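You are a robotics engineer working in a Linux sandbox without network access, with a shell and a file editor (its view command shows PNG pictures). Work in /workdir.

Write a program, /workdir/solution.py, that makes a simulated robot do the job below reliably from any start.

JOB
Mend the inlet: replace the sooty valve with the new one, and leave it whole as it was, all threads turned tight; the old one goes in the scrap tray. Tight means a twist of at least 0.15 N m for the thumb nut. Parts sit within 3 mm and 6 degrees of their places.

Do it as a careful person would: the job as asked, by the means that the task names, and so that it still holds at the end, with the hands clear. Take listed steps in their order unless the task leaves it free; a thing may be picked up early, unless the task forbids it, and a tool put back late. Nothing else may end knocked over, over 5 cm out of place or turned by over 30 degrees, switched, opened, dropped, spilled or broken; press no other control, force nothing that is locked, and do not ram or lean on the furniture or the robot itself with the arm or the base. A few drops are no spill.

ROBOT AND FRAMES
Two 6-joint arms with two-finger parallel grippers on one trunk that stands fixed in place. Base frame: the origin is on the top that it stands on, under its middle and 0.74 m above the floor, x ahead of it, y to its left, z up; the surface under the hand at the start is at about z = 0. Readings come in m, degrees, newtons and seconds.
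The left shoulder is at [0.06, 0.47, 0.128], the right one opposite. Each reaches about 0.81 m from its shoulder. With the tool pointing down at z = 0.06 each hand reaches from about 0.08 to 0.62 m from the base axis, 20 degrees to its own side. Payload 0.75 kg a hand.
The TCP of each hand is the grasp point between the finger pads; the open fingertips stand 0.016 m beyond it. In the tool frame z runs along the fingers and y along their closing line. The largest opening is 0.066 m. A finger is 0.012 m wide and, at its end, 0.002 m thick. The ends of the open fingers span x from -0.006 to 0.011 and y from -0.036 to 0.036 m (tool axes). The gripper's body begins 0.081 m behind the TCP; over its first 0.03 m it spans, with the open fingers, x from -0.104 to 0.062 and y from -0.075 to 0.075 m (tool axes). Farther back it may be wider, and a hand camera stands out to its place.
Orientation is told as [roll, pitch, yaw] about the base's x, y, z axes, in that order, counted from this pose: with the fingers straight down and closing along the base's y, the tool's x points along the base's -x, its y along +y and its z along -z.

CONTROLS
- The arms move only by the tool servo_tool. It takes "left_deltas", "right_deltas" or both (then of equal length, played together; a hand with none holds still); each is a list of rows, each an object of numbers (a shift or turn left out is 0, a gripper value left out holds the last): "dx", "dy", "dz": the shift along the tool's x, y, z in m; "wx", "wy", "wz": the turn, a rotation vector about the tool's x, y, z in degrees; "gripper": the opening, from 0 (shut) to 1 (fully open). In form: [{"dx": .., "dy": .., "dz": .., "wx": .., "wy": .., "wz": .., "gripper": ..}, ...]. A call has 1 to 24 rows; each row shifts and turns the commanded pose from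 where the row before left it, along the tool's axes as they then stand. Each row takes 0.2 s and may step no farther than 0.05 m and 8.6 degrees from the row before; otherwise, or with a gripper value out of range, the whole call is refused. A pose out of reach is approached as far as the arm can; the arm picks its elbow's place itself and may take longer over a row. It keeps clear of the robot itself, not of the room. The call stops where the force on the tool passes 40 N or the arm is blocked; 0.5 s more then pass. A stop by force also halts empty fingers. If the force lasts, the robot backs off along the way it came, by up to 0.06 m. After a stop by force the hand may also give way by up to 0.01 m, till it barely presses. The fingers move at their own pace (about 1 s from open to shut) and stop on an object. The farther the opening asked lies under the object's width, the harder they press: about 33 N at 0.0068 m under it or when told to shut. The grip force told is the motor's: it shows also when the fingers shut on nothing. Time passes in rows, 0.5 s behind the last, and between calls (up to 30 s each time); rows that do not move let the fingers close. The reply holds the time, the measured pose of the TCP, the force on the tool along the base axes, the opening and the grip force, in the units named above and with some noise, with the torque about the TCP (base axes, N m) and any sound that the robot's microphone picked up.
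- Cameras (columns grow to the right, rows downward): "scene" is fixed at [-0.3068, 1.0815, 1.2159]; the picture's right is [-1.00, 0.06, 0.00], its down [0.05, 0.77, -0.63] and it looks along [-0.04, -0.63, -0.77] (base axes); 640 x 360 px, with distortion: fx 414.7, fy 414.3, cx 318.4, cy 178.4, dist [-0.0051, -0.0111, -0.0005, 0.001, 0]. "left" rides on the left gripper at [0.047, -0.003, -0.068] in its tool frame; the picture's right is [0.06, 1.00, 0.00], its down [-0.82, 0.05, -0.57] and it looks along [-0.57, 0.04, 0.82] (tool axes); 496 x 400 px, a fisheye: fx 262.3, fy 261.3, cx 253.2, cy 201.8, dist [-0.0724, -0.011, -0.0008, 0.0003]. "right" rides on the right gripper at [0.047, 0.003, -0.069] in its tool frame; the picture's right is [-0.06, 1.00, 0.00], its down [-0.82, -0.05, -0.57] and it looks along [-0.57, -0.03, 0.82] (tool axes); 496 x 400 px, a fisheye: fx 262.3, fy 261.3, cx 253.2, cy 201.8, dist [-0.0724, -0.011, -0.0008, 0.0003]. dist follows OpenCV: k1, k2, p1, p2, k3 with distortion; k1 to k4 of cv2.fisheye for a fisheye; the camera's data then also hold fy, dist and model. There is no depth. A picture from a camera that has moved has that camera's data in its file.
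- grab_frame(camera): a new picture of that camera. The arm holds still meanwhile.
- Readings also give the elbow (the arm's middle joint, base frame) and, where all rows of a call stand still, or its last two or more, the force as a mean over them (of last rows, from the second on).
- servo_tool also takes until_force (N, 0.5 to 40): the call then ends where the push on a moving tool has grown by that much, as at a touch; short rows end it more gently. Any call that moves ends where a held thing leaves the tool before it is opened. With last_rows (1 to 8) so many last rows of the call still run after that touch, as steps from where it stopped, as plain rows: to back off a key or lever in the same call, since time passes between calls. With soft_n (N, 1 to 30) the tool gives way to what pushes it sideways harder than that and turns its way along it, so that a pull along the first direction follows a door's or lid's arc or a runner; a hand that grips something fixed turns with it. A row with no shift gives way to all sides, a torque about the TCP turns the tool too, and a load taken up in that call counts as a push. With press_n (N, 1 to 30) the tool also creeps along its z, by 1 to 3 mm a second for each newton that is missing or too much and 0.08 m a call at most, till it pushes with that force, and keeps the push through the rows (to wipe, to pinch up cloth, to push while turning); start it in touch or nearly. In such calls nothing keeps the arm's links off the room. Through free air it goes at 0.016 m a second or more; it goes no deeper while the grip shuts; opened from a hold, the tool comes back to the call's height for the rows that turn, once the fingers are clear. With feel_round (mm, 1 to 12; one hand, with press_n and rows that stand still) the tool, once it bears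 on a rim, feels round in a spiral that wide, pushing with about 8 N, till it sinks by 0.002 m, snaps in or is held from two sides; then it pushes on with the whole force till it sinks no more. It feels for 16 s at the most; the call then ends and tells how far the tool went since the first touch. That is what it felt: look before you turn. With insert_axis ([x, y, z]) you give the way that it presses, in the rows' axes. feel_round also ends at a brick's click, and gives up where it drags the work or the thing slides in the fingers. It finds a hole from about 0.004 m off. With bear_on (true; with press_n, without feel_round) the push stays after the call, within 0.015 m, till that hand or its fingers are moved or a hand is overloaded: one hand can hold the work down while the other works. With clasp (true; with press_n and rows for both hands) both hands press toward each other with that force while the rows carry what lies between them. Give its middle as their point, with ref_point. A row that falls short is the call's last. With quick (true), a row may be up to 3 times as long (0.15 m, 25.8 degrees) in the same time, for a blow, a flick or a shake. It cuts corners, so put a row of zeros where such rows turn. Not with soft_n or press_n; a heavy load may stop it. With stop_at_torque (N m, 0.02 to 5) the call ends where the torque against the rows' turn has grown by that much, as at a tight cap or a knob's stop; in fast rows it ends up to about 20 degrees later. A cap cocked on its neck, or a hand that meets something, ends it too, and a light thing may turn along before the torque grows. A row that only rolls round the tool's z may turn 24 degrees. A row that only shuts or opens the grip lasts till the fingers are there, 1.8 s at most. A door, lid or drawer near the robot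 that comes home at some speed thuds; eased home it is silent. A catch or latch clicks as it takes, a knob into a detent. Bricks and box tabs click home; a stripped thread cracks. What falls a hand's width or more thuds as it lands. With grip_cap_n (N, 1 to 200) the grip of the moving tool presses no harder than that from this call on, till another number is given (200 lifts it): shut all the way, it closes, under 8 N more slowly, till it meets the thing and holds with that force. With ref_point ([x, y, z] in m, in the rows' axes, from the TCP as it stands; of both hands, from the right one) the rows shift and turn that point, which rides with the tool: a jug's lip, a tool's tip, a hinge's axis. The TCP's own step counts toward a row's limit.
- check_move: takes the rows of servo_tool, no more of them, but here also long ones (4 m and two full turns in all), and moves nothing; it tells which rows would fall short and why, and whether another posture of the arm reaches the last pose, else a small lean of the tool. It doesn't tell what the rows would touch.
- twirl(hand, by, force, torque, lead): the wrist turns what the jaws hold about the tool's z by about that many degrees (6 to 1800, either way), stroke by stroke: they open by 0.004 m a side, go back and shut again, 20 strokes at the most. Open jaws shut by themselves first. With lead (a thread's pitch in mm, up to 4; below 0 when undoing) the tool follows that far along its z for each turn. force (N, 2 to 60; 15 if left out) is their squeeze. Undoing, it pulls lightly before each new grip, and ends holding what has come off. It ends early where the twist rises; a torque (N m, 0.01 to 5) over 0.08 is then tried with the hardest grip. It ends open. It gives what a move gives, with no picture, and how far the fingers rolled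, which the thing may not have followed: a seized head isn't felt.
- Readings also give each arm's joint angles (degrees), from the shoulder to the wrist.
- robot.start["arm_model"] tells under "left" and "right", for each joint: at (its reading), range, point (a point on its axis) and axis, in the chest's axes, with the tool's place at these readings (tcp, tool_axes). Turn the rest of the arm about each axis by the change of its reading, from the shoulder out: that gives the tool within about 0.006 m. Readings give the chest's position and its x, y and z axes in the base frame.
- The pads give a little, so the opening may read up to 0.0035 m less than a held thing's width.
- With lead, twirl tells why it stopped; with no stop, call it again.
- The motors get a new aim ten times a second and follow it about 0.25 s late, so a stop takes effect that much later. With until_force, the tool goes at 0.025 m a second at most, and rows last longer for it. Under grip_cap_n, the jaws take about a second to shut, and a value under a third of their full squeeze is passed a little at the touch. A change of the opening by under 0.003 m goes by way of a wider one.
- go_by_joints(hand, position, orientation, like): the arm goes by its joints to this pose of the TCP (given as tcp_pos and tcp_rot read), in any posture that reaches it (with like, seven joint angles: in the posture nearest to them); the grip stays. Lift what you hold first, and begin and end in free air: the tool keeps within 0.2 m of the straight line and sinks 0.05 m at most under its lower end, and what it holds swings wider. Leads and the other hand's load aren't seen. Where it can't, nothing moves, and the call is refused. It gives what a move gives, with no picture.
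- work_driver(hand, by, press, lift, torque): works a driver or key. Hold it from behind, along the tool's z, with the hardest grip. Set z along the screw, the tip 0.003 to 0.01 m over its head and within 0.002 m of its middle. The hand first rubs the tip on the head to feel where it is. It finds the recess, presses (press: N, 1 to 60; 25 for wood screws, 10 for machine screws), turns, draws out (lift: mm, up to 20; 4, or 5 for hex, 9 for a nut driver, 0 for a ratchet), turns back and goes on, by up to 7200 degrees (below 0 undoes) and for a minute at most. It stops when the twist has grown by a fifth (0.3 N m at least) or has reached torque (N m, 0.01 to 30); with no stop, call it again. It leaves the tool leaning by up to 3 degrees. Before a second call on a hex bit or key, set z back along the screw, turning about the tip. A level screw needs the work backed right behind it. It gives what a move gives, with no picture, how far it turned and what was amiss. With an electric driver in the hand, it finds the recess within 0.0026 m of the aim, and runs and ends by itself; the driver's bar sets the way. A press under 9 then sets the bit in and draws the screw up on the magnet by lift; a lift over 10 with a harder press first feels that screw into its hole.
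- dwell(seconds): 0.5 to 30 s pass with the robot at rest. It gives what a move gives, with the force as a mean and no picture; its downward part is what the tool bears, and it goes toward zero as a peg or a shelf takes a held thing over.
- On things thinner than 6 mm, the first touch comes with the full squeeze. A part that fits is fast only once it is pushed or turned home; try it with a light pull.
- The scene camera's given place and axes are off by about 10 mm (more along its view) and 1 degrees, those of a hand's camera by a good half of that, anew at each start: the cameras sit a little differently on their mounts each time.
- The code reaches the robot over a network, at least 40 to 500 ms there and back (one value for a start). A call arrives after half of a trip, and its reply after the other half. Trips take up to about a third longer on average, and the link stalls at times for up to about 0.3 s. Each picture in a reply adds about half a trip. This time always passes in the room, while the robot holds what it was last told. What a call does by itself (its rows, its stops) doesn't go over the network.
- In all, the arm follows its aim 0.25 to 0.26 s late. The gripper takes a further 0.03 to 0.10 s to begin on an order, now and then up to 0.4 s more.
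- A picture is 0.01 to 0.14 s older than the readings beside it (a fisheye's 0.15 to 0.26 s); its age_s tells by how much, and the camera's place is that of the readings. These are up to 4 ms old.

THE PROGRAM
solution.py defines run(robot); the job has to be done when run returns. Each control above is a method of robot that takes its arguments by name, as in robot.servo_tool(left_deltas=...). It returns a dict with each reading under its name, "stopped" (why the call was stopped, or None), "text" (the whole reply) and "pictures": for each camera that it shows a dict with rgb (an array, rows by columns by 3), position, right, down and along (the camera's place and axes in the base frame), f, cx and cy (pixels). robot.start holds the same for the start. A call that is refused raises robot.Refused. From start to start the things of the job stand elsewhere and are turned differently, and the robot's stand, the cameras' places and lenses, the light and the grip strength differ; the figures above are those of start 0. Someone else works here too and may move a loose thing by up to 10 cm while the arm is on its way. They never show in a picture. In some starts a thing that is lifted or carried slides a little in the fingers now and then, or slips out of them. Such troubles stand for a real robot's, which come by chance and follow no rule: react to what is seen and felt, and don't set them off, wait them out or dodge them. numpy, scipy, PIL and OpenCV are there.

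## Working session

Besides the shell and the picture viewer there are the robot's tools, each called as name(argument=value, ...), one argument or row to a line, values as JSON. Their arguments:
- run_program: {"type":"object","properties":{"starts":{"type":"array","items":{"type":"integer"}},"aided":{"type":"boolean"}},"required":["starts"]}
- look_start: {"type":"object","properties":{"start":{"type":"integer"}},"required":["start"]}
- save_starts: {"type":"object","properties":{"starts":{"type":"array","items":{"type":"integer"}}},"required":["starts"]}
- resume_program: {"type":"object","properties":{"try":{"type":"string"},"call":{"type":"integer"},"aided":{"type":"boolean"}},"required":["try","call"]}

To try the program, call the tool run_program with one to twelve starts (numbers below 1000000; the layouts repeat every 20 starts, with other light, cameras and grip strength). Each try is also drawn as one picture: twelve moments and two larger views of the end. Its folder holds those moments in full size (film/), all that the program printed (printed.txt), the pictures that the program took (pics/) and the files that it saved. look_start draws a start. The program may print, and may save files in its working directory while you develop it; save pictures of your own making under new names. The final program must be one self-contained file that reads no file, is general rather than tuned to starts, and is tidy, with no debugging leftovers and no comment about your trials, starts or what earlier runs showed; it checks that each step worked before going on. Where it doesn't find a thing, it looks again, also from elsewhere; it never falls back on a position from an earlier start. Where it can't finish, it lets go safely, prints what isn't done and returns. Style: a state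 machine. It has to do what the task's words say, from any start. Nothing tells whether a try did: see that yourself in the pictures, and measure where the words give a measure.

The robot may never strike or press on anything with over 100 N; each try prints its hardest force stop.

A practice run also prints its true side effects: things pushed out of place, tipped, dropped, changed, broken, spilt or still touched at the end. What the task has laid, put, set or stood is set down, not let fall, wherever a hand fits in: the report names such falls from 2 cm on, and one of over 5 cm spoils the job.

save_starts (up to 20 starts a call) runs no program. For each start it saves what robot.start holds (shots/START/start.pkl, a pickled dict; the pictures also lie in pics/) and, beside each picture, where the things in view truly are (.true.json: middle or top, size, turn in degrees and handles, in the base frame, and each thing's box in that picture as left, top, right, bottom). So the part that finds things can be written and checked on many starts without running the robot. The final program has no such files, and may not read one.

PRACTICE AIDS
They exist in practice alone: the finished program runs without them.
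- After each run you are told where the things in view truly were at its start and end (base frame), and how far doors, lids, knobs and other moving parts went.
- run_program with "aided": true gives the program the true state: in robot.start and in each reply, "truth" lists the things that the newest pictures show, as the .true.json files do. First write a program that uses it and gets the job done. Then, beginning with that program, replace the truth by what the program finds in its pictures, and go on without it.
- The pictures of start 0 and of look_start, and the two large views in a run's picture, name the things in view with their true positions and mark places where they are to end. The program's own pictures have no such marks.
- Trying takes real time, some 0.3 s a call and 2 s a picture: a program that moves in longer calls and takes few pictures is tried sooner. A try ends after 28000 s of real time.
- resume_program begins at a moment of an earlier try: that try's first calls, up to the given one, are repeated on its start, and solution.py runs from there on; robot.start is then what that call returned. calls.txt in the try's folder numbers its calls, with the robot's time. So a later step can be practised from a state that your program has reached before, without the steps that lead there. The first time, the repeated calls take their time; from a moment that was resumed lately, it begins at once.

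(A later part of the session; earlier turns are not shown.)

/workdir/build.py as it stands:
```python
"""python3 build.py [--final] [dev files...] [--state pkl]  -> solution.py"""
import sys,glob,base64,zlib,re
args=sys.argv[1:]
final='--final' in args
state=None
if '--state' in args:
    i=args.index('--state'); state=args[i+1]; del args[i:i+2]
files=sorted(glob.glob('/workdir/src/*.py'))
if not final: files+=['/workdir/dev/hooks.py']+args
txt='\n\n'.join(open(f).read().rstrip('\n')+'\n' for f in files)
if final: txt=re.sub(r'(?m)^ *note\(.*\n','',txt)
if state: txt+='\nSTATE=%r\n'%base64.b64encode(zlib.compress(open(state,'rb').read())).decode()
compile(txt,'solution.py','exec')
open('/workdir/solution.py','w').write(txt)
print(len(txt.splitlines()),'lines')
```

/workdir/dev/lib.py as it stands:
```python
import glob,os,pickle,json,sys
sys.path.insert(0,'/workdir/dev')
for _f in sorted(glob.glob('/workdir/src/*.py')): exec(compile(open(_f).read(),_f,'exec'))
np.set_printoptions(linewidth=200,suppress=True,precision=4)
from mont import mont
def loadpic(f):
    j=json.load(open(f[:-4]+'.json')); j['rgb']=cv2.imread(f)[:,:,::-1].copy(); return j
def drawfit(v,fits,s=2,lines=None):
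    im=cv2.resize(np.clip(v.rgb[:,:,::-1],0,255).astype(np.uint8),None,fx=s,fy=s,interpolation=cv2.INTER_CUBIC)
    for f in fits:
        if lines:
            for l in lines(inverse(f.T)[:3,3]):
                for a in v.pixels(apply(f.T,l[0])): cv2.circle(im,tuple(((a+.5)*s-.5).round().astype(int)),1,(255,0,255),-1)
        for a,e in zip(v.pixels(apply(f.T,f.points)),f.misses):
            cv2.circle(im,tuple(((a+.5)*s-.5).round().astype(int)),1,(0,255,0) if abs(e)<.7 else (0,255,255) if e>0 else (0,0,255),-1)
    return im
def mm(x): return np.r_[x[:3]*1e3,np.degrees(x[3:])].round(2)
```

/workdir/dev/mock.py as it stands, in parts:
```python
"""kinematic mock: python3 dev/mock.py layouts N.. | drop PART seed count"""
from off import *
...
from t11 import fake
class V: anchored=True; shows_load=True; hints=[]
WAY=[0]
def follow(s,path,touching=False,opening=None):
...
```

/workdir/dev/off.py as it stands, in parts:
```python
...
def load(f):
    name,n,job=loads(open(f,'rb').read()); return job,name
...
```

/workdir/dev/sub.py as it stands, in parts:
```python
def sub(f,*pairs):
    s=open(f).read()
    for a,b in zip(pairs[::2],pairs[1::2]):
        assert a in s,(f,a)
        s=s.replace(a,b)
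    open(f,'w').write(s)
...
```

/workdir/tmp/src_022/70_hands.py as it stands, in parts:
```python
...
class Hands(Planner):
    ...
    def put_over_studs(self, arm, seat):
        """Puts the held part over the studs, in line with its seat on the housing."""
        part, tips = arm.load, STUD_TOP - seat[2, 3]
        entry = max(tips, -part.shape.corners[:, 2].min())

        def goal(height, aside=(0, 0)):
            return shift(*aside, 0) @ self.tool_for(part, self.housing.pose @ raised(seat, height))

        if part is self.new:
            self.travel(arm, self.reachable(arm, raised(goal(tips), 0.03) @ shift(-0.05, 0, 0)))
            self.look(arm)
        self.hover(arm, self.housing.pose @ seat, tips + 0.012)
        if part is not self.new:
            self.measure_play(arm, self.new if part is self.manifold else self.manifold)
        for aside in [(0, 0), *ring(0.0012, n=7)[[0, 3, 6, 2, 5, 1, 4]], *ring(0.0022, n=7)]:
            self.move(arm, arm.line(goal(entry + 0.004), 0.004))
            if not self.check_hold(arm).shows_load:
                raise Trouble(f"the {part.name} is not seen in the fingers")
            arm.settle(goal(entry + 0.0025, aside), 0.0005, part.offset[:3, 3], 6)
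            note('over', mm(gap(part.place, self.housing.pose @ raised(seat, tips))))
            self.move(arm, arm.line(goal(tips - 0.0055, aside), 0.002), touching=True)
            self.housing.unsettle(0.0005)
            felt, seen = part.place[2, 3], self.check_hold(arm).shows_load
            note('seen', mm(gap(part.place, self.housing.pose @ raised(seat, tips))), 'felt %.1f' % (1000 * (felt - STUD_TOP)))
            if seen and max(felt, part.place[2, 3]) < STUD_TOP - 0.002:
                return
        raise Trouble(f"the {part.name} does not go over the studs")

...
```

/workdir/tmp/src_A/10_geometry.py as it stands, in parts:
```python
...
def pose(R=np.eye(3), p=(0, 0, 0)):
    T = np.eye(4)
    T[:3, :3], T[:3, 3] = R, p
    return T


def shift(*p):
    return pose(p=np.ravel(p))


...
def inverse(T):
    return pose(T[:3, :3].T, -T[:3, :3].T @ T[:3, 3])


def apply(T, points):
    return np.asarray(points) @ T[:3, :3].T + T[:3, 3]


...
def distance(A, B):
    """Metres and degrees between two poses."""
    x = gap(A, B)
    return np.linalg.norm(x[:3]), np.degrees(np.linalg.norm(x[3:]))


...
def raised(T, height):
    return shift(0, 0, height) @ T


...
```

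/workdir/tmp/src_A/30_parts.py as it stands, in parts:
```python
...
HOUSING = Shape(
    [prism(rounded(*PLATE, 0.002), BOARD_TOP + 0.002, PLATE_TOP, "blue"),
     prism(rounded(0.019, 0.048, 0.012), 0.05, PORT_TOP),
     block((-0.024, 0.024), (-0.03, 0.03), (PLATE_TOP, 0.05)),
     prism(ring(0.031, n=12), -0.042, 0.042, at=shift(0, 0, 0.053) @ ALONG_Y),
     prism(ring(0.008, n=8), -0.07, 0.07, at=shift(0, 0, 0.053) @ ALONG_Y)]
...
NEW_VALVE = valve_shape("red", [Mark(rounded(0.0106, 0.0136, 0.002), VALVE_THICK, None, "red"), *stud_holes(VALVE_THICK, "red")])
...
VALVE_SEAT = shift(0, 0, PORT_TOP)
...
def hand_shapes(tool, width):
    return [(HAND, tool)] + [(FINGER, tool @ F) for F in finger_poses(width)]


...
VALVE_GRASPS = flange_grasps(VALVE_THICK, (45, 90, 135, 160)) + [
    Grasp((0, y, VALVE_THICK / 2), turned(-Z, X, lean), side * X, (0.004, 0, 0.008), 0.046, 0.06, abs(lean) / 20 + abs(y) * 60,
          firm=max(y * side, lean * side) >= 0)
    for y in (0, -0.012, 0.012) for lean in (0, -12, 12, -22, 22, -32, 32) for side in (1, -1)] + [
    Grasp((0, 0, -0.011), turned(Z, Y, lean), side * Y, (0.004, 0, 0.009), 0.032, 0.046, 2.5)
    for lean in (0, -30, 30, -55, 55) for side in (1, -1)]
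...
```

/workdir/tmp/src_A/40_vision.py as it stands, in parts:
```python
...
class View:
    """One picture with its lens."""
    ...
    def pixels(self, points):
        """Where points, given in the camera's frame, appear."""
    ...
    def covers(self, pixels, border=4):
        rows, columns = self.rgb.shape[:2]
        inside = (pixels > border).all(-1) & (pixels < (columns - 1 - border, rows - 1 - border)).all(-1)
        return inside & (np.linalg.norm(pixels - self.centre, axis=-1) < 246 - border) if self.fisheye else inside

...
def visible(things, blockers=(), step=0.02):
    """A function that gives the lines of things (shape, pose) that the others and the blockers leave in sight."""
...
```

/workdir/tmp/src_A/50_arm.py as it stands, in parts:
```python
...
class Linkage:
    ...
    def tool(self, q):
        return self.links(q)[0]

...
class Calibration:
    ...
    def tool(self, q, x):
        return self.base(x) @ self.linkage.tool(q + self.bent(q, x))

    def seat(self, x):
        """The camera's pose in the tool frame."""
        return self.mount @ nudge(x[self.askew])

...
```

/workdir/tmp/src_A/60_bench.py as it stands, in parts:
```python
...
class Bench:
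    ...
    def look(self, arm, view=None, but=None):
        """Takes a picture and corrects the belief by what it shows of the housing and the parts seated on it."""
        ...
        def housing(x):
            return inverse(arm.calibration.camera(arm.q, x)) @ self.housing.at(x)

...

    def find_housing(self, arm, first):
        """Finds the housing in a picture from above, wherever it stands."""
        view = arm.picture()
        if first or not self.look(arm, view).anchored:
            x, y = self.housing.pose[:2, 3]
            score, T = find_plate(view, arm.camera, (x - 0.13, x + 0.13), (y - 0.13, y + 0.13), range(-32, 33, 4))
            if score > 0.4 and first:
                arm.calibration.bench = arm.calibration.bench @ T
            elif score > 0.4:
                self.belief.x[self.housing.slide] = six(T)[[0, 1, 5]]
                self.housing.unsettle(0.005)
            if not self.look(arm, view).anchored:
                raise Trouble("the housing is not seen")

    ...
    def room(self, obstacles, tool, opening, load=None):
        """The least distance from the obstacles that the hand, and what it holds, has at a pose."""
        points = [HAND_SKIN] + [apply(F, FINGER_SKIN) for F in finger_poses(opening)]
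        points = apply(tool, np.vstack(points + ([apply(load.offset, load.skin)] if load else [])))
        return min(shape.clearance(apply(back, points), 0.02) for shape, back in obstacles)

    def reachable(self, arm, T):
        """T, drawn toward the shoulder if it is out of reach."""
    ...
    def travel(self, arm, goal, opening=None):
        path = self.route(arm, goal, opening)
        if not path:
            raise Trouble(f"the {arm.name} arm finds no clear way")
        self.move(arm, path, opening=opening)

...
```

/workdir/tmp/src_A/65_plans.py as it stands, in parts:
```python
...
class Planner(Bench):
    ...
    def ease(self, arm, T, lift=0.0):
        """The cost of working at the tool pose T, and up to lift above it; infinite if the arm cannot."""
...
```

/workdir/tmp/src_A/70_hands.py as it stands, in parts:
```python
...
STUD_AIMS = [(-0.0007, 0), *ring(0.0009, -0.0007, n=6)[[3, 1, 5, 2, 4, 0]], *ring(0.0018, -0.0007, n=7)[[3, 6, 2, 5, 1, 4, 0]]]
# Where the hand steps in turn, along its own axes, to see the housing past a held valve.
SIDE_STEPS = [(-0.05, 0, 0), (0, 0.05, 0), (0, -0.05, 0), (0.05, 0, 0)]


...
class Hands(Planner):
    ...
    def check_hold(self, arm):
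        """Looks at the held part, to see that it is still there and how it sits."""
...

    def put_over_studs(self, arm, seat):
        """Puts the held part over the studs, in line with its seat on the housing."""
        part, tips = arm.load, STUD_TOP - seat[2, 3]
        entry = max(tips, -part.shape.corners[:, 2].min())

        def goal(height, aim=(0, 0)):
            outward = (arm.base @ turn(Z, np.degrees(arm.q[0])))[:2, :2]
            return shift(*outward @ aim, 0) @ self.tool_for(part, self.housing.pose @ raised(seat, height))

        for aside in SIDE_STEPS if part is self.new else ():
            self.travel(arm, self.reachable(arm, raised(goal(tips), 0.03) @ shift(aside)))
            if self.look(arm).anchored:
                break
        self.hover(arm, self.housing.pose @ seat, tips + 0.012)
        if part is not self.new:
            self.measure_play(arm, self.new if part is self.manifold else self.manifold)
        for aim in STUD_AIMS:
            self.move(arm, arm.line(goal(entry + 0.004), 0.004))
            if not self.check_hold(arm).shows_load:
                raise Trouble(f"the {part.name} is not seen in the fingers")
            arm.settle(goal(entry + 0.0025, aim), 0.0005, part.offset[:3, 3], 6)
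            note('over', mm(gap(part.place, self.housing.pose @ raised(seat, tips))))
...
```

```bash
cd /workdir; cat > dev/t46.py <<'EOF'
from lib import *
import time
v=View(loadpic('/workdir/start0/pics/000_left.png'))
axes = np.array([[0.0595, 0.998, 0], [-0.817, 0.049, -0.5745], [-0.5742, 0.034, 0.818]])
mount = pose(Rotation.from_matrix(axes.T).as_matrix(), (0.047, -0.003, -0.069))
def count(tool,off):
    cam=tool@mount
    lines=visible([(HOUSING,np.eye(4))],hand_shapes(tool,.046)[1:]+[(NEW_VALVE,tool@off)])
    N=np.vstack([l[2][v.covers(v.pixels(apply(inverse(cam),l[0]))),:2] for l in lines(cam[:3,3])])
    return len(N),round(float(np.linalg.eigvalsh(N.T@N)[0]),1)
C=[(x,y) for x in (-.12,-.08,-.04,0,.04,.08,.12) for y in (-.16,-.12,-.08,-.04,0,.04,.08,.12,.16)]
for k,g in enumerate(VALVE_GRASPS):
    if g.firm and k%2==0 or k in (57,61,65):
        off=shift(.005,0,-.002)@inverse(g.T)
        T=raised(VALVE_SEAT,.023)@inverse(off)
        n=[count(shift(x,y,.04)@T,off) for x,y in C]
        s=[min(a[1],12)-50*np.linalg.norm(c) for a,c in zip(n,C)]
        o=np.argsort(s)[::-1][:2]
        print(k,count(raised(T,.012),off),count(raised(T,.03)@shift(-.05,0,0),off),[(C[i],n[i]) for i in o])
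EOF
cd dev; python3 t46.py
```

```text
56 (44, 10.8) (12, 0.0) [((0.04, 0), (48, 15.4)), ((0.04, 0.04), (33, 10.3))]
57 (42, 9.9) (12, 0.0) [((-0.04, 0), (41, 12.2)), ((0.04, 0), (42, 11.6))]
58 (13, 0.0) (16, 1.9) [((0.04, 0.04), (43, 13.0)), ((0.04, 0.08), (32, 10.3))]
60 (25, 1.5) (41, 1.6) [((0.04, 0), (37, 11.4)), ((0.04, -0.04), (55, 20.9))]
61 (14, 0.0) (18, 3.3) [((-0.04, -0.04), (38, 10.9)), ((-0.12, -0.04), (41, 13.0))]
62 (13, 0.0) (9, 0.0) [((0.04, 0.08), (39, 10.9)), ((-0.04, 0.04), (23, 8.7))]
64 (20, 2.0) (46, 9.6) [((0.04, 0), (32, 11.3)), ((0.04, -0.08), (54, 18.6))]
65 (14, 0.0) (10, 0.0) [((0.04, -0.04), (24, 9.2)), ((-0.08, -0.08), (27, 8.4))]
66 (29, 5.5) (10, 0.1) [((0.04, 0.08), (43, 11.4)), ((0.08, 0.08), (41, 9.8))]
68 (14, 1.8) (30, 4.3) [((0.04, -0.12), (53, 17.7)), ((0.08, -0.12), (37, 13.2))]
70 (33, 0.0) (0, 0.0) [((0.04, 0), (45, 12.3)), ((0.04, 0.04), (36, 10.4))]
74 (29, 2.0) (29, 0.0) [((0.04, 0), (41, 11.9)), ((0.04, -0.04), (45, 12.7))]
78 (23, 2.0) (35, 3.1) [((0.04, -0.08), (43, 13.2)), ((0.04, 0), (32, 8.1))]
82 (18, 2.3) (30, 2.9) [((0.04, -0.08), (42, 11.6)), ((0, 0.12), (66, 13.2))]
84 (63, 28.2) (47, 6.1) [((0, 0), (39, 13.3)), ((-0.04, 0), (53, 23.5))]
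86 (33, 3.0) (49, 6.7) [((0.04, 0.04), (63, 24.8)), ((-0.04, 0.04), (54, 20.7))]
88 (31, 7.9) (58, 12.0) [((0.04, 0), (37, 14.0)), ((0, -0.04), (34, 13.8))]
90 (50, 6.6) (30, 1.4) [((0, 0.04), (51, 19.0)), ((0.04, 0.04), (73, 32.0))]
92 (17, 2.1) (50, 12.3) [((0.04, -0.08), (61, 19.9)), ((-0.04, -0.08), (51, 13.8))]
94 (63, 9.5) (32, 11.3) [((0, 0.08), (45, 14.4)), ((0, -0.04), (37, 9.7))]
96 (14, 2.0) (38, 9.2) [((0.04, -0.12), (57, 17.1)), ((0.04, -0.08), (41, 10.1))]
```

```bash
cd /workdir; PYTHONPATH=dev python3 - <<'EOF'
from sub import *
sub('src/70_hands.py','''# Where the hand steps in turn, along its own axes, to see the housing past a held valve.
SIDE_STEPS = [(-0.05, 0, 0), (0, 0.05, 0), (0, -0.05, 0), (0.05, 0, 0)]
''','','''        for aside in SIDE_STEPS if part is self.new else ():
            self.travel(arm, self.reachable(arm, raised(goal(tips), 0.03) @ shift(aside)))
            if self.look(arm).anchored:
                break
''','''        if part is self.new:
            self.look_past(arm, goal(tips + 0.04))
''','''    def put_over_studs(self, arm, seat):
''','''    def look_past(self, arm, near):
        """Measures the housing from a tool pose close to near at which the held part leaves it in sight."""
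        view, obstacles = self.check_hold(arm), self.obstacles(arm)
        poses = [self.reachable(arm, shift(0.04 * i, 0.04 * j, 0) @ near) for i in range(-3, 4) for j in range(-4, 5)]
        poses = [(50 * distance(T, near)[0] - min(self.sight(arm, view, T), 12), T) for T in poses
                 if self.ease(arm, T) < np.inf and self.room(obstacles, T, arm.width, arm.load) > 0.008]
        for _, T in sorted(poses, key=least)[:3]:
            self.travel(arm, T)
            if self.look(arm).anchored:
                return

    def put_over_studs(self, arm, seat):
''')
sub('src/60_bench.py','''    def find_housing(self, arm, first):
''','''    def sight(self, arm, view, tool):
        """How many edge points of the housing a loaded hand would see from a pose, counted across their worst direction."""
        camera = tool @ arm.calibration.seat(self.belief.x)
        blockers = hand_shapes(tool, arm.width)[1:] + [(arm.load.shape, tool @ arm.load.offset)]
        normals = np.vstack([out[view.covers(view.pixels(apply(inverse(camera), points))), :2]
                             for points, _, out, *_ in visible([(HOUSING, self.housing.pose)], blockers)(camera[:3, 3])])
        return np.linalg.eigvalsh(normals.T @ normals)[0]

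    def find_housing(self, arm, first):
''')
sub('dev/mock.py','''class V: anchored=True; shows_load=True; hints=[]
''','''_j=json.load(open('/workdir/start0/pics/000_left.json')); _j['rgb']=np.zeros((400,496,3)); _v=View(_j)
class V: anchored=True; shows_load=True; hints=[]; covers=_v.covers; pixels=_v.pixels
''')
EOF
python3 build.py; cd dev; (python3 mock.py layouts 6 10 | cut -c1-100 > ../tmp/mock_a.txt &) ; python3 mock.py layouts 7 15 | cut -c1-100; cat ../tmp/mock_a.txt; cat t41.py t40.py; ls ../tmp/mancase* | sed 's/.*start//; s/_.*//' | uniq -c
```

```text
2158 lines
7 [-0.21  0.03] 0.33 0.42 0.44 0.36 0.45 0.43 0.36 0.44 | [70 -160 12] [70 -330 0] [-151 280 0] [ 40
15 [-0.26  0.03] 0.53 0.26 0.47 0.40 0.53 0.49 0.36 0.36 | [-165 -200 0] [70 -160 12] [14 -330 0]  4
6 [-0.36 -0.02] 0.40 0.34 0.47 0.39 0.37 0.49 0.39 0.33 | [-210 240 0] [-165 -160 0] [14 330 0] [ 20
10 [-0.36 -0.02] 0.35 0.34 0.31 0.39 0.48 0.33 0.37 0.33 | [-210 160 0] [-165 -160 0] [-151 -40 0] 4
from t21 import *
def mancases(pat='*'):
    for f in sorted(glob.glob('/workdir/tmp/mancase_%s.pkl'%pat)):
        run,k,b,pic,tr=pickle.load(open(f,'rb')); job,ai,pi=loads(b); arm,part=job.arms[ai],job.parts[pi]
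        v=View(pic,arm.gains); v.id=(k,arm.name); v.q=arm.q
        yield run,k,job,arm,part,v,tr
if __name__=='__main__':
    tiles=[]
    for pat in sys.argv[1:]:
      for i,(run,k,job,arm,part,v,tr) in enumerate(mancases(pat)):
        if i>=6: break
        if not i: print(run,tr)
        px=v.pixels(apply(inverse(arm.camera),tr[0])); seen=job.open_table(arm,v,part)
        im=zoom(v,2); b=cv2.GaussianBlur(v.rgb,(0,0),.8)
        for m,col in ((seen,(0,0,255)),((shows('grey',b)&seen).astype(np.uint8),(0,255,0))):
            cv2.drawContours(im,cv2.findContours(cv2.resize(m,None,fx=2,fy=2,interpolation=cv2.INTER_NEAREST),cv2.RETR_LIST,cv2.CHAIN_APPROX_SIMPLE)[0],-1,col,1)
        t=crop(im,px*2,125); cv2.putText(t,'%s %d'%(run[-2:],k),(2,12),0,.45,(255,255,255),1); tiles.append(t)
    n=6; tiles+=[tiles[0]*0]*(-len(tiles)%n)
    cv2.imwrite('/workdir/tmp/m.png',np.vstack([np.hstack(tiles[i:i+n]) for i in range(0,len(tiles),n)]))
"""save search cases of a part; crops at the true place"""
from t21 import *
for run in sys.argv[1:]:
    for n,k,job,L,C,h in cases(run):
        part=next(p for p in job.parts if p.lost)
        if part is not job.manifold: continue
        arm,v=at(job,L,C,k); job.look(arm,v)
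        tr=[(np.array(t['centre'])-h,t['tilt'],t['yaw']) for t in C[k][3]['truth'] if t['name']==TN[part.name] and 'centre' in t]
        if not tr or not v.covers(v.pixels(apply(inverse(arm.camera),tr[0][0]))): continue
        pickle.dump((run,k,dumps((job,job.arms.index(arm),job.parts.index(part))),L['pics'][k],tr[0]),open('/workdir/tmp/mancase_%s_%d.pkl'%(run,k),'wb'))
        for x in LOG.values(): x.clear()
     33 68
      5 69
     40 72
     35 76
```

```bash
cd /workdir/dev; python3 t41.py '024_start68_*' '024_start72_*' '024_start76_*'; sed -n 1,60p t21.py
```

```text
024_start68 (array([0.158, 0.134, 0.037]), 60, -90.0)
024_start72 (array([-0.074, -0.012,  0.05 ]), 90, -90.0)
024_start76 (array([0.119, 0.094, 0.032]), 131, 106.0)
"""replay the search pictures: python3 dev/t21.py RUN.. """
from off import *
import copy,re
def upgrade(job):
    fresh=Job.__new__(Job)
    class R: start=pickle.load(open('/workdir/shots/0/start.pkl','rb'))
    Job.__init__(fresh,R)
    for p,q in zip(job.parts,fresh.parts):
        for k,v in vars(q).items():
            if not hasattr(p,k) or k in('doubt','lying','flips'): setattr(p,k,v)
    for k,v in vars(fresh).items():
        if not hasattr(job,k): setattr(job,k,v)
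    return job
TN={'thumb nut':'thumb nut','manifold':'inlet manifold','new valve':'new valve','sooty valve':'sooty valve','scrap tray':'scrap tray'}
def cases(run,state='search'):
    d='/workdir/runs/'+run; L=runlog(run); C={c[0]:c for c in L['calls']}
    h=next(np.array(t['centre'])*(1,1,0) for c in L['calls'] for t in c[3].get('truth',[]) if t['name']=='inlet housing')
    for f in sorted(glob.glob(d+'/state_*.pkl')):
        n=int(f[-7:-4])
        if '%d == %s'%(n,state) not in L['notes']: continue
        job,name=load(f)
        if name!=state: continue
        k=min((k for k in L['pics'] if k>n),default=None)
        if k is None: continue
        yield n,k,upgrade(job),L,C,h
def at(job,L,C,k):
    for a in job.arms: a.hear(next(C[j][3] for j in range(k,0,-1) if 'left_tcp_rot' in C[j][3]))
    arm=job.arms[C[k][2]['camera']=='right']; v=View(L['pics'][k],arm.gains); v.id=(k,arm.name); v.q=arm.q
    return arm,v
def centre(p): c=p.shape.corners; return apply(p.place,(c.min(0)+c.max(0))/2)
if __name__=='__main__':
  for run in sys.argv[1:]:
    out=[]
    for n,k,job,L,C,h in cases(run):
        part=next(p for p in job.parts if p.lost); arm,v=at(job,L,C,k); job.look(arm,v)
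        tr=[(np.array(t['centre'])-h,t['tilt']) for t in C[k][3]['truth'] if t['name']==TN[part.name] and 'centre' in t]
        if part in job.nuts: tr=[t for t in tr if all(np.linalg.norm(t[0]-centre(o))>.02 for o in job.nuts if o is not part)]
        t0=time.process_time(); v.hints=[]
        ok=job.find_on_housing(arm,v,part) or job.locate(arm,v,part,plainly=arm.pose[2,3]>.2)
        hs=''.join('+' if tr and np.linalg.norm(p-tr[0][0])<.03 else '-' for p in v.hints)
        if ok: e=np.linalg.norm(centre(part)-tr[0][0])*1000 if tr else 999; r='%s%.0f/%.0f'%('' if e<12 else 'WRONG',e,angle(part.place[:3,2],Z)-(tr[0][1] if tr else 0))
        else: r=('miss' if tr else '.')+hs
        out.append('%d%s%s:%s'%(k,part.name[:2],'c' if arm.pose[2,3]<.2 else '',r))
        for x in LOG.values(): x.clear()
    print(run,' '.join(out),flush=True)
```

View /workdir/tmp/m.png

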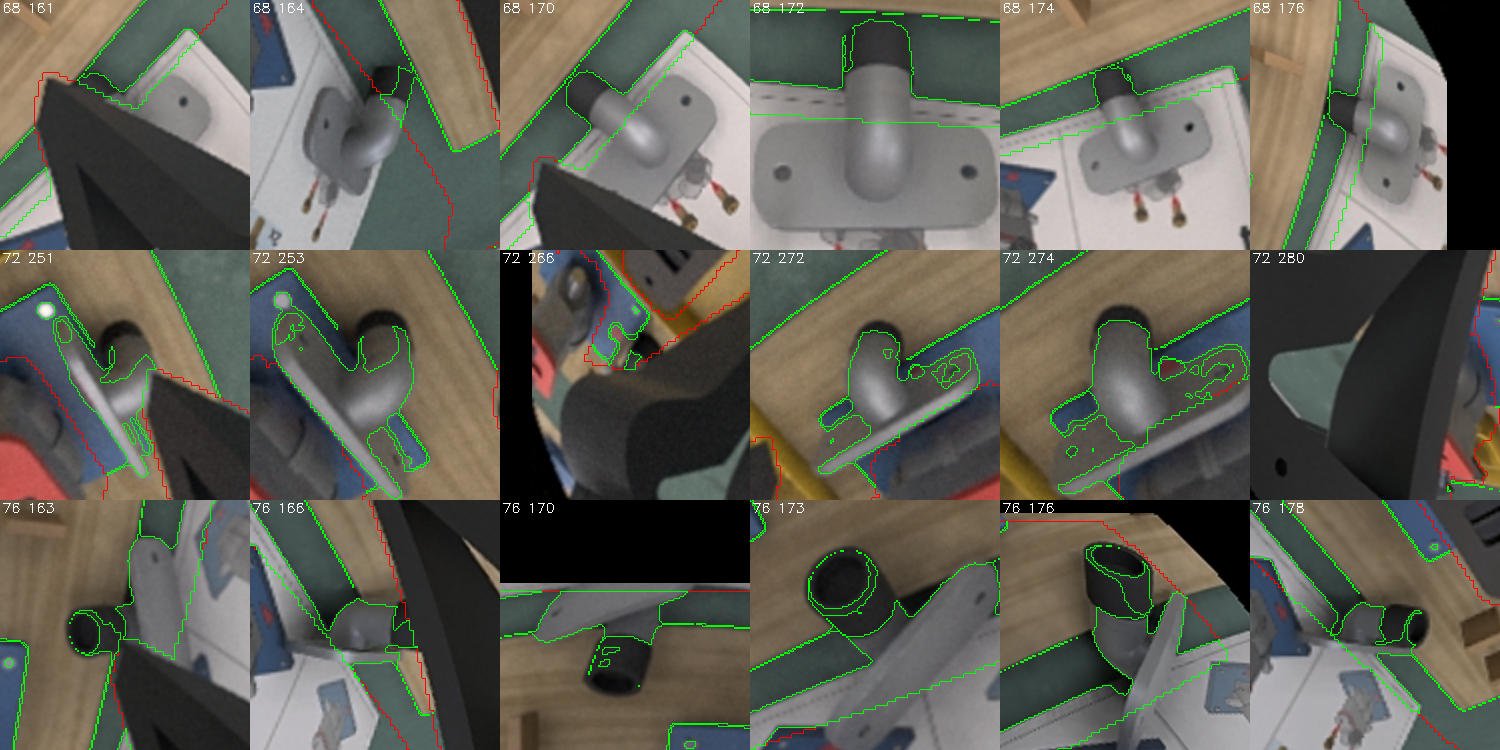

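```bash
cd /workdir; python3 - <<'EOF'
import glob,re,os
n=0
for d in sorted(glob.glob('runs/0[123]*')):
    if not os.path.exists(d+'/notes.txt') or int(d[5:8])<13: continue
    L=open(d+'/notes.txt').read().split('\n'); n+=1
    for i,l in enumerate(L):
        if 'TROUBLE' in l and ('left the tool' in l or 'slipped' in l):
            st=[x for x in L[:i] if ' == ' in x][-1]; cl=[x for x in L[:i] if ' close ' in x or ' pull ' in x][-1:]; at=[x.split(' at ')[-1] for x in L[:i] if ' look ' in x][-1]
            print(d[5:],st,'|',cl and cl[0][:9],'|',l[:3],l[12:75].replace('the ',''),'|',at)
print(n)
EOF
```

```text
017_start8 180 == fit_valve | 187 close | 191 left arm was stopped: stopped in row 8 (left hand): hel | [-74 249 74]
021_start14 237 == fit_valve | 243 close | 250 left arm was stopped: stopped in row 7 (left hand): hel | [-9 -33 176]
021_start26 178 == fit_valve | 189 close | 191 left arm was stopped: stopped in row 9 (left hand): hel | [-111 63 86]
023_start53 281 == recover | 274 close | 292 right arm was stopped: stopped in row 6 (right hand): h | [-195 -233 51]
023_start58 132 == lift_manifold | 140 close | 145 left arm was stopped: stopped in row 20 (left hand): he | [-7 0 174]
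023_start59 74 == unscrew | 131 pull  | 134 right arm was stopped: stopped in row 22 (right hand):  | [-1 -39 173]
029_start216 289 == start_nut | 294 close | 297 thumb nut has slipped | [-163 238 55]
029_start216 297 == recover | 294 close | 298 right arm was stopped: stopped in row 1 (left hand): he | [-163 238 55]
77
```

```bash
cd /workdir; python3 build.py dev/chaos.py
```

```text
2187 lines
```

run_program(
  starts=[321,323,326,327,329,330,331,335,336,337,338,339],
  aided=true,
)

```text
start 321: the program ran to its end; ended at 1345 s after 504 calls; force stops 0; side effects: none; picture: runs/031_start321/film.png
truly, at the start (base frame, m): new valve middle [0.205, 0.18, 0.024], turned -6.0 degrees; inlet manifold middle [0.195, 0.02, 0.13], turned -90.0 degrees; thumb nut middle [0.21, 0.058, 0.135], turned -90.0 degrees; thumb nut middle [0.21, -0.018, 0.135], turned -90.0 degrees; sooty valve middle [0.21, 0.02, 0.094], turned -90.0 degrees; scrap tray top [0.16, -0.155, 0.016], turned -90.0 degrees; inlet housing middle [0.21, 0.02, 0.07], turned -90.0 degrees; reed valve leaflet middle [0.455, 0.086, 0.133], turned -87.0 degrees; scrap tray middle [0.16, -0.155, 0.027], turned -90.0 degrees; reed valve board middle [0.21, 0.02, 0.021], turned -90.0 degrees; workshop manual middle [0.455, -0.38, 0.009], turned -84.0 degrees
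truly, at the end (base frame, m): new valve middle [0.21, 0.019, 0.094], turned -90.0 degrees; inlet manifold middle [0.195, 0.019, 0.13], turned -90.0 degrees; thumb nut middle [0.21, -0.019, 0.135], turned -67.0 degrees; thumb nut middle [0.21, 0.057, 0.135], turned 40.0 degrees; sooty valve middle [0.162, -0.155, 0.033], turned -90.0 degrees; scrap tray top [0.16, -0.155, 0.016], turned -90.0 degrees; workshop manual middle [0.455, -0.38, 0.009], turned -84.0 degrees; mug middle [0.5, -0.55, 0.048], turned -130.0 degrees; scrap tray middle [0.16, -0.155, 0.027], turned -90.0 degrees
start_nut: dropped the thumb nut
Done: the new valve is in, both nuts are tight and the sooty valve lies in the scrap tray.
calls 504 pics 90 cpu 235

start 323: the program ran to its end; ended at 1283 s after 516 calls; force stops 0; side effects: none; picture: runs/031_start323/film.png
truly, at the start (base frame, m): new valve middle [0.215, 0.238, 0.024], turned 43.0 degrees; inlet manifold middle [0.295, 0.02, 0.13], turned -90.0 degrees; thumb nut middle [0.31, 0.058, 0.135], turned -90.0 degrees; thumb nut middle [0.31, -0.018, 0.135], turned -90.0 degrees; sooty valve middle [0.31, 0.02, 0.094], turned -90.0 degrees; scrap tray top [0.26, -0.155, 0.016], turned -90.0 degrees; inlet housing middle [0.31, 0.02, 0.07], turned -90.0 degrees; scrap tray middle [0.26, -0.155, 0.027], turned -90.0 degrees; reed valve board middle [0.31, 0.02, 0.021], turned -90.0 degrees; reed valve leaflet middle [0.567, 0.043, 0.133], turned -91.0 degrees
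truly, at the end (base frame, m): new valve middle [0.311, 0.021, 0.094], turned -89.0 degrees; inlet manifold middle [0.296, 0.021, 0.13], turned -91.0 degrees; thumb nut middle [0.31, 0.058, 0.135], turned 112.0 degrees; thumb nut middle [0.31, -0.018, 0.135], turned 81.0 degrees; sooty valve middle [0.263, -0.156, 0.033], turned -88.0 degrees; scrap tray top [0.26, -0.155, 0.016], turned -90.0 degrees; workshop manual middle [0.555, -0.38, 0.009], turned -84.0 degrees; mug middle [0.6, -0.55, 0.048], turned -130.0 degrees; scrap tray middle [0.26, -0.155, 0.027], turned -90.0 degrees
scrap_old: the right arm was stopped: stopped in row 9 (right hand): the held thing left the tool; the commanded pose is now the measured one
fit_valve: dropped the new valve
start_nut: dropped the thumb nut
Done: the new valve is in, both nuts are tight and the sooty valve lies in the scrap tray.
calls 516 pics 100 cpu 206

start 326: the program ran to its end; ended at 1717 s after 626 calls; force stops 0; side effects: none; picture: runs/031_start326/film.png
truly, at the start (base frame, m): new valve middle [0.246, 0.077, 0.029], turned 74.0 degrees; inlet manifold middle [0.345, 0.02, 0.13], turned -90.0 degrees; thumb nut middle [0.36, 0.058, 0.135], turned -90.0 degrees; thumb nut middle [0.36, -0.018, 0.135], turned -90.0 degrees; sooty valve middle [0.36, 0.02, 0.094], turned -90.0 degrees; scrap tray top [0.31, -0.155, 0.016], turned -90.0 degrees; scrap tray middle [0.31, -0.155, 0.027], turned -90.0 degrees; inlet housing middle [0.36, 0.02, 0.07], turned -90.0 degrees; reed valve board middle [0.36, 0.02, 0.021], turned -90.0 degrees; reed valve leaflet middle [0.608, -0.001, 0.133], turned -94.0 degrees
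truly, at the end (base frame, m): new valve middle [0.361, 0.022, 0.094], turned 90.0 degrees; inlet manifold middle [0.346, 0.022, 0.13], turned -90.0 degrees; thumb nut middle [0.36, -0.017, 0.135], turned -131.0 degrees; thumb nut middle [0.36, 0.059, 0.135], turned -94.0 degrees; sooty valve middle [0.312, -0.154, 0.033], turned -90.0 degrees; scrap tray top [0.31, -0.154, 0.016], turned -90.0 degrees; scrap tray middle [0.31, -0.154, 0.027], turned -90.0 degrees; workshop manual middle [0.605, -0.38, 0.009], turned -84.0 degrees; mug middle [0.65, -0.55, 0.048], turned -130.0 degrees
start_nut: dropped the thumb nut
start_nut: dropped the thumb nut
Done: the new valve is in, both nuts are tight and the sooty valve lies in the scrap tray.
calls 626 pics 113 cpu 423

start 327: the program ran to its end; ended at 746 s after 286 calls; force stops 0; side effects: none; picture: runs/031_start327/film.png
truly, at the start (base frame, m): new valve middle [0.229, 0.235, 0.021], turned 174.0 degrees; inlet manifold middle [0.196, -0.03, 0.13], turned -90.0 degrees; thumb nut middle [0.21, 0.008, 0.135], turned -90.0 degrees; thumb nut middle [0.21, -0.068, 0.135], turned -90.0 degrees; sooty valve middle [0.21, -0.03, 0.094], turned -90.0 degrees; scrap tray top [0.16, -0.205, 0.016], turned -90.0 degrees; reed valve leaflet middle [0.455, -0.088, 0.133], turned -92.0 degrees; inlet housing middle [0.21, -0.03, 0.07], turned -90.0 degrees; scrap tray middle [0.16, -0.205, 0.027], turned -90.0 degrees; reed valve board middle [0.21, -0.03, 0.021], turned -90.0 degrees; workshop manual middle [0.455, -0.43, 0.009], turned -84.0 degrees
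truly, at the end (base frame, m): new valve middle [0.21, -0.031, 0.095], turned -90.0 degrees; inlet manifold middle [0.195, -0.031, 0.13], turned -90.0 degrees; thumb nut middle [0.28, -0.19, 0.03], turned -15.0 degrees; thumb nut middle [0.278, -0.36, 0.018], turned -46.0 degrees; sooty valve middle [0.161, -0.203, 0.033], turned -90.0 degrees; scrap tray top [0.16, -0.205, 0.016], turned -90.0 degrees; workshop manual middle [0.455, -0.43, 0.009], turned -84.0 degrees; mug middle [0.5, -0.6, 0.048], turned -130.0 degrees; scrap tray middle [0.16, -0.205, 0.027], turned -90.0 degrees
fit_manifold: dropped the manifold
survey: the housing is not seen
survey: the housing is not seen
survey: the housing is not seen
survey: the housing is not seen
survey: the housing is not seen
survey: the housing is not seen
Not finished: the manifold is not on its seat; the nuts have not both been tightened
calls 286 pics 52 cpu 129

start 329: the program ran to its end; ended at 1278 s after 515 calls; force stops 0; side effects: none; picture: runs/031_start329/film.png
truly, at the start (base frame, m): new valve middle [0.112, 0.092, 0.017], turned -166.0 degrees; inlet manifold middle [0.245, 0.02, 0.13], turned -90.0 degrees; thumb nut middle [0.26, 0.058, 0.135], turned -90.0 degrees; thumb nut middle [0.26, -0.018, 0.135], turned -90.0 degrees; sooty valve middle [0.26, 0.02, 0.094], turned -90.0 degrees; scrap tray top [0.21, -0.155, 0.016], turned -90.0 degrees; inlet housing middle [0.26, 0.02, 0.07], turned -90.0 degrees; scrap tray middle [0.21, -0.155, 0.027], turned -90.0 degrees; reed valve board middle [0.26, 0.02, 0.021], turned -90.0 degrees; reed valve leaflet middle [0.505, 0.021, 0.133], turned -93.0 degrees
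truly, at the end (base frame, m): new valve middle [0.261, 0.019, 0.094], turned 90.0 degrees; inlet manifold middle [0.246, 0.02, 0.13], turned -90.0 degrees; thumb nut middle [0.26, 0.058, 0.135], turned -147.0 degrees; thumb nut middle [0.26, -0.018, 0.135], turned 54.0 degrees; sooty valve middle [0.215, -0.151, 0.033], turned -90.0 degrees; scrap tray top [0.211, -0.154, 0.016], turned -90.0 degrees; workshop manual middle [0.505, -0.38, 0.009], turned -84.0 degrees; mug middle [0.55, -0.55, 0.048], turned -130.0 degrees; scrap tray middle [0.211, -0.154, 0.027], turned -90.0 degrees
start_nut: dropped the thumb nut
Done: the new valve is in, both nuts are tight and the sooty valve lies in the scrap tray.
calls 515 pics 97 cpu 165

start 330: the program ran to its end; ended at 674 s after 223 calls; force stops 0; side effects: none; picture: runs/031_start330/film.png
truly, at the start (base frame, m): new valve middle [0.38, 0.165, 0.024], turned 30.0 degrees; inlet manifold middle [0.345, 0.02, 0.13], turned -90.0 degrees; thumb nut middle [0.36, 0.058, 0.135], turned -90.0 degrees; thumb nut middle [0.36, -0.018, 0.135], turned -90.0 degrees; sooty valve middle [0.36, 0.02, 0.094], turned -90.0 degrees; scrap tray top [0.31, -0.155, 0.016], turned -90.0 degrees; scrap tray middle [0.31, -0.155, 0.027], turned -90.0 degrees; inlet housing middle [0.36, 0.02, 0.07], turned -90.0 degrees; reed valve board middle [0.36, 0.02, 0.021], turned -90.0 degrees; reed valve leaflet middle [0.614, 0.015, 0.133], turned -89.0 degrees
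truly, at the end (base frame, m): new valve middle [0.388, 0.178, 0.024], turned 31.0 degrees; inlet manifold middle [0.359, 0.03, 0.13], turned -87.0 degrees; thumb nut middle [0.15, 0.217, 0.018], turned -15.0 degrees; thumb nut middle [0.376, -0.007, 0.141], turned 84.0 degrees; sooty valve middle [0.373, 0.03, 0.095], turned -87.0 degrees; scrap tray top [0.324, -0.144, 0.016], turned -89.0 degrees; scrap tray middle [0.324, -0.144, 0.027], turned -89.0 degrees; workshop manual middle [0.605, -0.38, 0.009], turned -84.0 degrees; mug middle [0.65, -0.55, 0.048], turned -130.0 degrees
unscrew: the thumb nut has slipped
rearrange: no hand reaches the thumb nut
rearrange: no hand reaches the thumb nut
rearrange: no hand reaches the thumb nut
rearrange: no hand reaches the thumb nut
rearrange: no hand reaches the thumb nut
rearrange: no hand reaches the thumb nut
Not finished: the sooty valve is not in the scrap tray; the new valve is not fitted; the nuts have not both been tightened
calls 223 pics 46 cpu 130

start 331: the program ran to its end; ended at 1521 s after 535 calls; force stops 0; side effects: none; picture: runs/031_start331/film.png
truly, at the start (base frame, m): new valve middle [0.086, 0.134, 0.012], turned -92.0 degrees; inlet manifold middle [0.245, -0.03, 0.13], turned -90.0 degrees; thumb nut middle [0.26, 0.008, 0.135], turned -90.0 degrees; thumb nut middle [0.26, -0.068, 0.135], turned -90.0 degrees; sooty valve middle [0.26, -0.03, 0.094], turned -90.0 degrees; scrap tray top [0.21, -0.205, 0.016], turned -90.0 degrees; inlet housing middle [0.26, -0.03, 0.07], turned -90.0 degrees; scrap tray middle [0.21, -0.205, 0.027], turned -90.0 degrees; reed valve board middle [0.26, -0.03, 0.021], turned -90.0 degrees; reed valve leaflet middle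 [0.508, -0.009, 0.133], turned -91.0 degrees
truly, at the end (base frame, m): new valve middle [0.261, -0.029, 0.094], turned -90.0 degrees; inlet manifold middle [0.246, -0.029, 0.13], turned -90.0 degrees; thumb nut middle [0.26, 0.008, 0.135], turned -62.0 degrees; thumb nut middle [0.26, -0.068, 0.135], turned -35.0 degrees; sooty valve middle [0.211, -0.203, 0.033], turned -90.0 degrees; scrap tray top [0.21, -0.204, 0.016], turned -90.0 degrees; workshop manual middle [0.505, -0.43, 0.009], turned -84.0 degrees; mug middle [0.55, -0.6, 0.048], turned -130.0 degrees; scrap tray middle [0.21, -0.204, 0.027], turned -90.0 degrees
fit_valve: dropped the new valve
Done: the new valve is in, both nuts are tight and the sooty valve lies in the scrap tray.
calls 535 pics 90 cpu 265

start 335: the program ran to its end; ended at 1395 s after 504 calls; force stops 0; side effects: none; picture: runs/031_start335/film.png
truly, at the start (base frame, m): new valve middle [0.223, 0.206, 0.024], turned -142.0 degrees; inlet manifold middle [0.245, -0.03, 0.13], turned -90.0 degrees; thumb nut middle [0.26, 0.008, 0.135], turned -90.0 degrees; thumb nut middle [0.26, -0.068, 0.135], turned -90.0 degrees; sooty valve middle [0.26, -0.03, 0.094], turned -90.0 degrees; scrap tray top [0.21, -0.205, 0.016], turned -90.0 degrees; inlet housing middle [0.26, -0.03, 0.07], turned -90.0 degrees; scrap tray middle [0.21, -0.205, 0.027], turned -90.0 degrees; reed valve board middle [0.26, -0.03, 0.021], turned -90.0 degrees; reed valve leaflet middle [0.507, 0.007, 0.133], turned -91.0 degrees
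truly, at the end (base frame, m): new valve middle [0.261, -0.034, 0.094], turned 90.0 degrees; inlet manifold middle [0.246, -0.032, 0.13], turned -90.0 degrees; thumb nut middle [0.26, 0.005, 0.135], turned -172.0 degrees; thumb nut middle [0.26, -0.071, 0.135], turned 56.0 degrees; sooty valve middle [0.213, -0.206, 0.033], turned -89.0 degrees; scrap tray top [0.21, -0.208, 0.016], turned -90.0 degrees; workshop manual middle [0.505, -0.43, 0.009], turned -84.0 degrees; mug middle [0.55, -0.6, 0.048], turned -130.0 degrees; scrap tray middle [0.21, -0.208, 0.027], turned -90.0 degrees
start_nut: dropped the thumb nut
Done: the new valve is in, both nuts are tight and the sooty valve lies in the scrap tray.
calls 504 pics 88 cpu 388

start 336: the program ran to its end; ended at 1064 s after 455 calls; force stops 0; side effects: none; picture: runs/031_start336/film.png
truly, at the start (base frame, m): new valve middle [0.087, 0.05, 0.012], turned 100.0 degrees; inlet manifold middle [0.245, 0.02, 0.13], turned -90.0 degrees; thumb nut middle [0.26, 0.058, 0.135], turned -90.0 degrees; thumb nut middle [0.26, -0.018, 0.135], turned -90.0 degrees; sooty valve middle [0.26, 0.02, 0.094], turned -90.0 degrees; scrap tray top [0.21, -0.155, 0.016], turned -90.0 degrees; inlet housing middle [0.26, 0.02, 0.07], turned -90.0 degrees; scrap tray middle [0.21, -0.155, 0.027], turned -90.0 degrees; reed valve board middle [0.26, 0.02, 0.021], turned -90.0 degrees; reed valve leaflet middle [0.504, 0.045, 0.133], turned -91.0 degrees
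truly, at the end (base frame, m): new valve middle [0.261, 0.019, 0.094], turned -90.0 degrees; inlet manifold middle [0.246, 0.019, 0.13], turned -90.0 degrees; thumb nut middle [0.26, 0.057, 0.135], turned 105.0 degrees; thumb nut middle [0.26, -0.019, 0.135], turned 121.0 degrees; sooty valve middle [0.212, -0.154, 0.033], turned -89.0 degrees; scrap tray top [0.21, -0.155, 0.016], turned -90.0 degrees; workshop manual middle [0.505, -0.38, 0.009], turned -84.0 degrees; mug middle [0.55, -0.55, 0.048], turned -130.0 degrees; scrap tray middle [0.21, -0.155, 0.027], turned -90.0 degrees
Done: the new valve is in, both nuts are tight and the sooty valve lies in the scrap tray.
calls 455 pics 76 cpu 164

start 337: the program ran to its end; ended at 1188 s after 466 calls; force stops 0; side effects: none; picture: runs/031_start337/film.png
truly, at the start (base frame, m): new valve middle [0.142, 0.086, 0.029], turned -85.0 degrees; inlet manifold middle [0.246, -0.03, 0.13], turned -90.0 degrees; thumb nut middle [0.26, 0.008, 0.135], turned -90.0 degrees; thumb nut middle [0.26, -0.068, 0.135], turned -90.0 degrees; sooty valve middle [0.26, -0.03, 0.094], turned -90.0 degrees; scrap tray top [0.21, -0.205, 0.016], turned -90.0 degrees; scrap tray middle [0.21, -0.205, 0.027], turned -90.0 degrees; inlet housing middle [0.26, -0.03, 0.07], turned -90.0 degrees; reed valve leaflet middle [0.506, -0.061, 0.133], turned -92.0 degrees; reed valve board middle [0.26, -0.03, 0.021], turned -90.0 degrees; workshop manual middle [0.505, -0.43, 0.009], turned -84.0 degrees
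truly, at the end (base frame, m): new valve middle [0.26, -0.031, 0.094], turned -90.0 degrees; inlet manifold middle [0.245, -0.031, 0.13], turned -90.0 degrees; thumb nut middle [0.26, -0.069, 0.135], turned -161.0 degrees; thumb nut middle [0.26, 0.007, 0.135], turned -64.0 degrees; sooty valve middle [0.211, -0.205, 0.033], turned -90.0 degrees; scrap tray top [0.21, -0.205, 0.016], turned -90.0 degrees; workshop manual middle [0.505, -0.43, 0.009], turned -84.0 degrees; scrap tray middle [0.21, -0.205, 0.027], turned -90.0 degrees; mug middle [0.55, -0.6, 0.048], turned -130.0 degrees
unscrew: dropped the thumb nut
Done: the new valve is in, both nuts are tight and the sooty valve lies in the scrap tray.
calls 466 pics 78 cpu 197

start 338: the program ran to its end; ended at 1335 s after 508 calls; force stops 0; side effects: none; picture: runs/031_start338/film.png
truly, at the start (base frame, m): new valve middle [0.216, 0.131, 0.029], turned -177.0 degrees; inlet manifold middle [0.245, 0.02, 0.13], turned -90.0 degrees; thumb nut middle [0.26, 0.058, 0.135], turned -90.0 degrees; thumb nut middle [0.26, -0.018, 0.135], turned -90.0 degrees; sooty valve middle [0.26, 0.02, 0.094], turned -90.0 degrees; scrap tray top [0.21, -0.155, 0.016], turned -90.0 degrees; inlet housing middle [0.26, 0.02, 0.07], turned -90.0 degrees; scrap tray middle [0.21, -0.155, 0.027], turned -90.0 degrees; reed valve board middle [0.26, 0.02, 0.021], turned -90.0 degrees; reed valve leaflet middle [0.507, -0.008, 0.133], turned -89.0 degrees
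truly, at the end (base frame, m): new valve middle [0.26, 0.021, 0.094], turned 91.0 degrees; inlet manifold middle [0.246, 0.02, 0.13], turned -89.0 degrees; thumb nut middle [0.261, -0.018, 0.135], turned 178.0 degrees; thumb nut middle [0.26, 0.058, 0.135], turned -88.0 degrees; sooty valve middle [0.212, -0.154, 0.033], turned -91.0 degrees; scrap tray top [0.21, -0.155, 0.016], turned -90.0 degrees; workshop manual middle [0.505, -0.38, 0.009], turned -84.0 degrees; mug middle [0.55, -0.55, 0.048], turned -130.0 degrees; scrap tray middle [0.21, -0.155, 0.027], turned -90.0 degrees
unscrew: dropped the thumb nut
fit_valve: dropped the new valve
Done: the new valve is in, both nuts are tight and the sooty valve lies in the scrap tray.
calls 508 pics 89 cpu 466

start 339: the program ran to its end; ended at 1348 s after 563 calls; force stops 0; side effects: none; picture: runs/031_start339/film.png
truly, at the start (base frame, m): new valve middle [0.135, 0.214, 0.021], turned -97.0 degrees; inlet manifold middle [0.245, 0.02, 0.13], turned -90.0 degrees; thumb nut middle [0.26, 0.058, 0.135], turned -90.0 degrees; thumb nut middle [0.26, -0.018, 0.135], turned -90.0 degrees; sooty valve middle [0.26, 0.02, 0.094], turned -90.0 degrees; scrap tray top [0.21, -0.155, 0.016], turned -90.0 degrees; inlet housing middle [0.26, 0.02, 0.07], turned -90.0 degrees; scrap tray middle [0.21, -0.155, 0.027], turned -90.0 degrees; reed valve board middle [0.26, 0.02, 0.021], turned -90.0 degrees; reed valve leaflet middle [0.513, 0.024, 0.133], turned -88.0 degrees
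truly, at the end (base frame, m): new valve middle [0.261, 0.019, 0.094], turned 90.0 degrees; inlet manifold middle [0.246, 0.019, 0.13], turned -90.0 degrees; thumb nut middle [0.26, 0.057, 0.135], turned 110.0 degrees; thumb nut middle [0.26, -0.019, 0.135], turned 55.0 degrees; sooty valve middle [0.212, -0.153, 0.033], turned -89.0 degrees; scrap tray top [0.21, -0.156, 0.016], turned -90.0 degrees; workshop manual middle [0.505, -0.38, 0.009], turned -84.0 degrees; mug middle [0.55, -0.55, 0.048], turned -130.0 degrees; scrap tray middle [0.21, -0.156, 0.027], turned -90.0 degrees
scrap_old: dropped the sooty valve
fit_valve: dropped the new valve
Done: the new valve is in, both nuts are tight and the sooty valve lies in the scrap tray.
calls 563 pics 98 cpu 238
```

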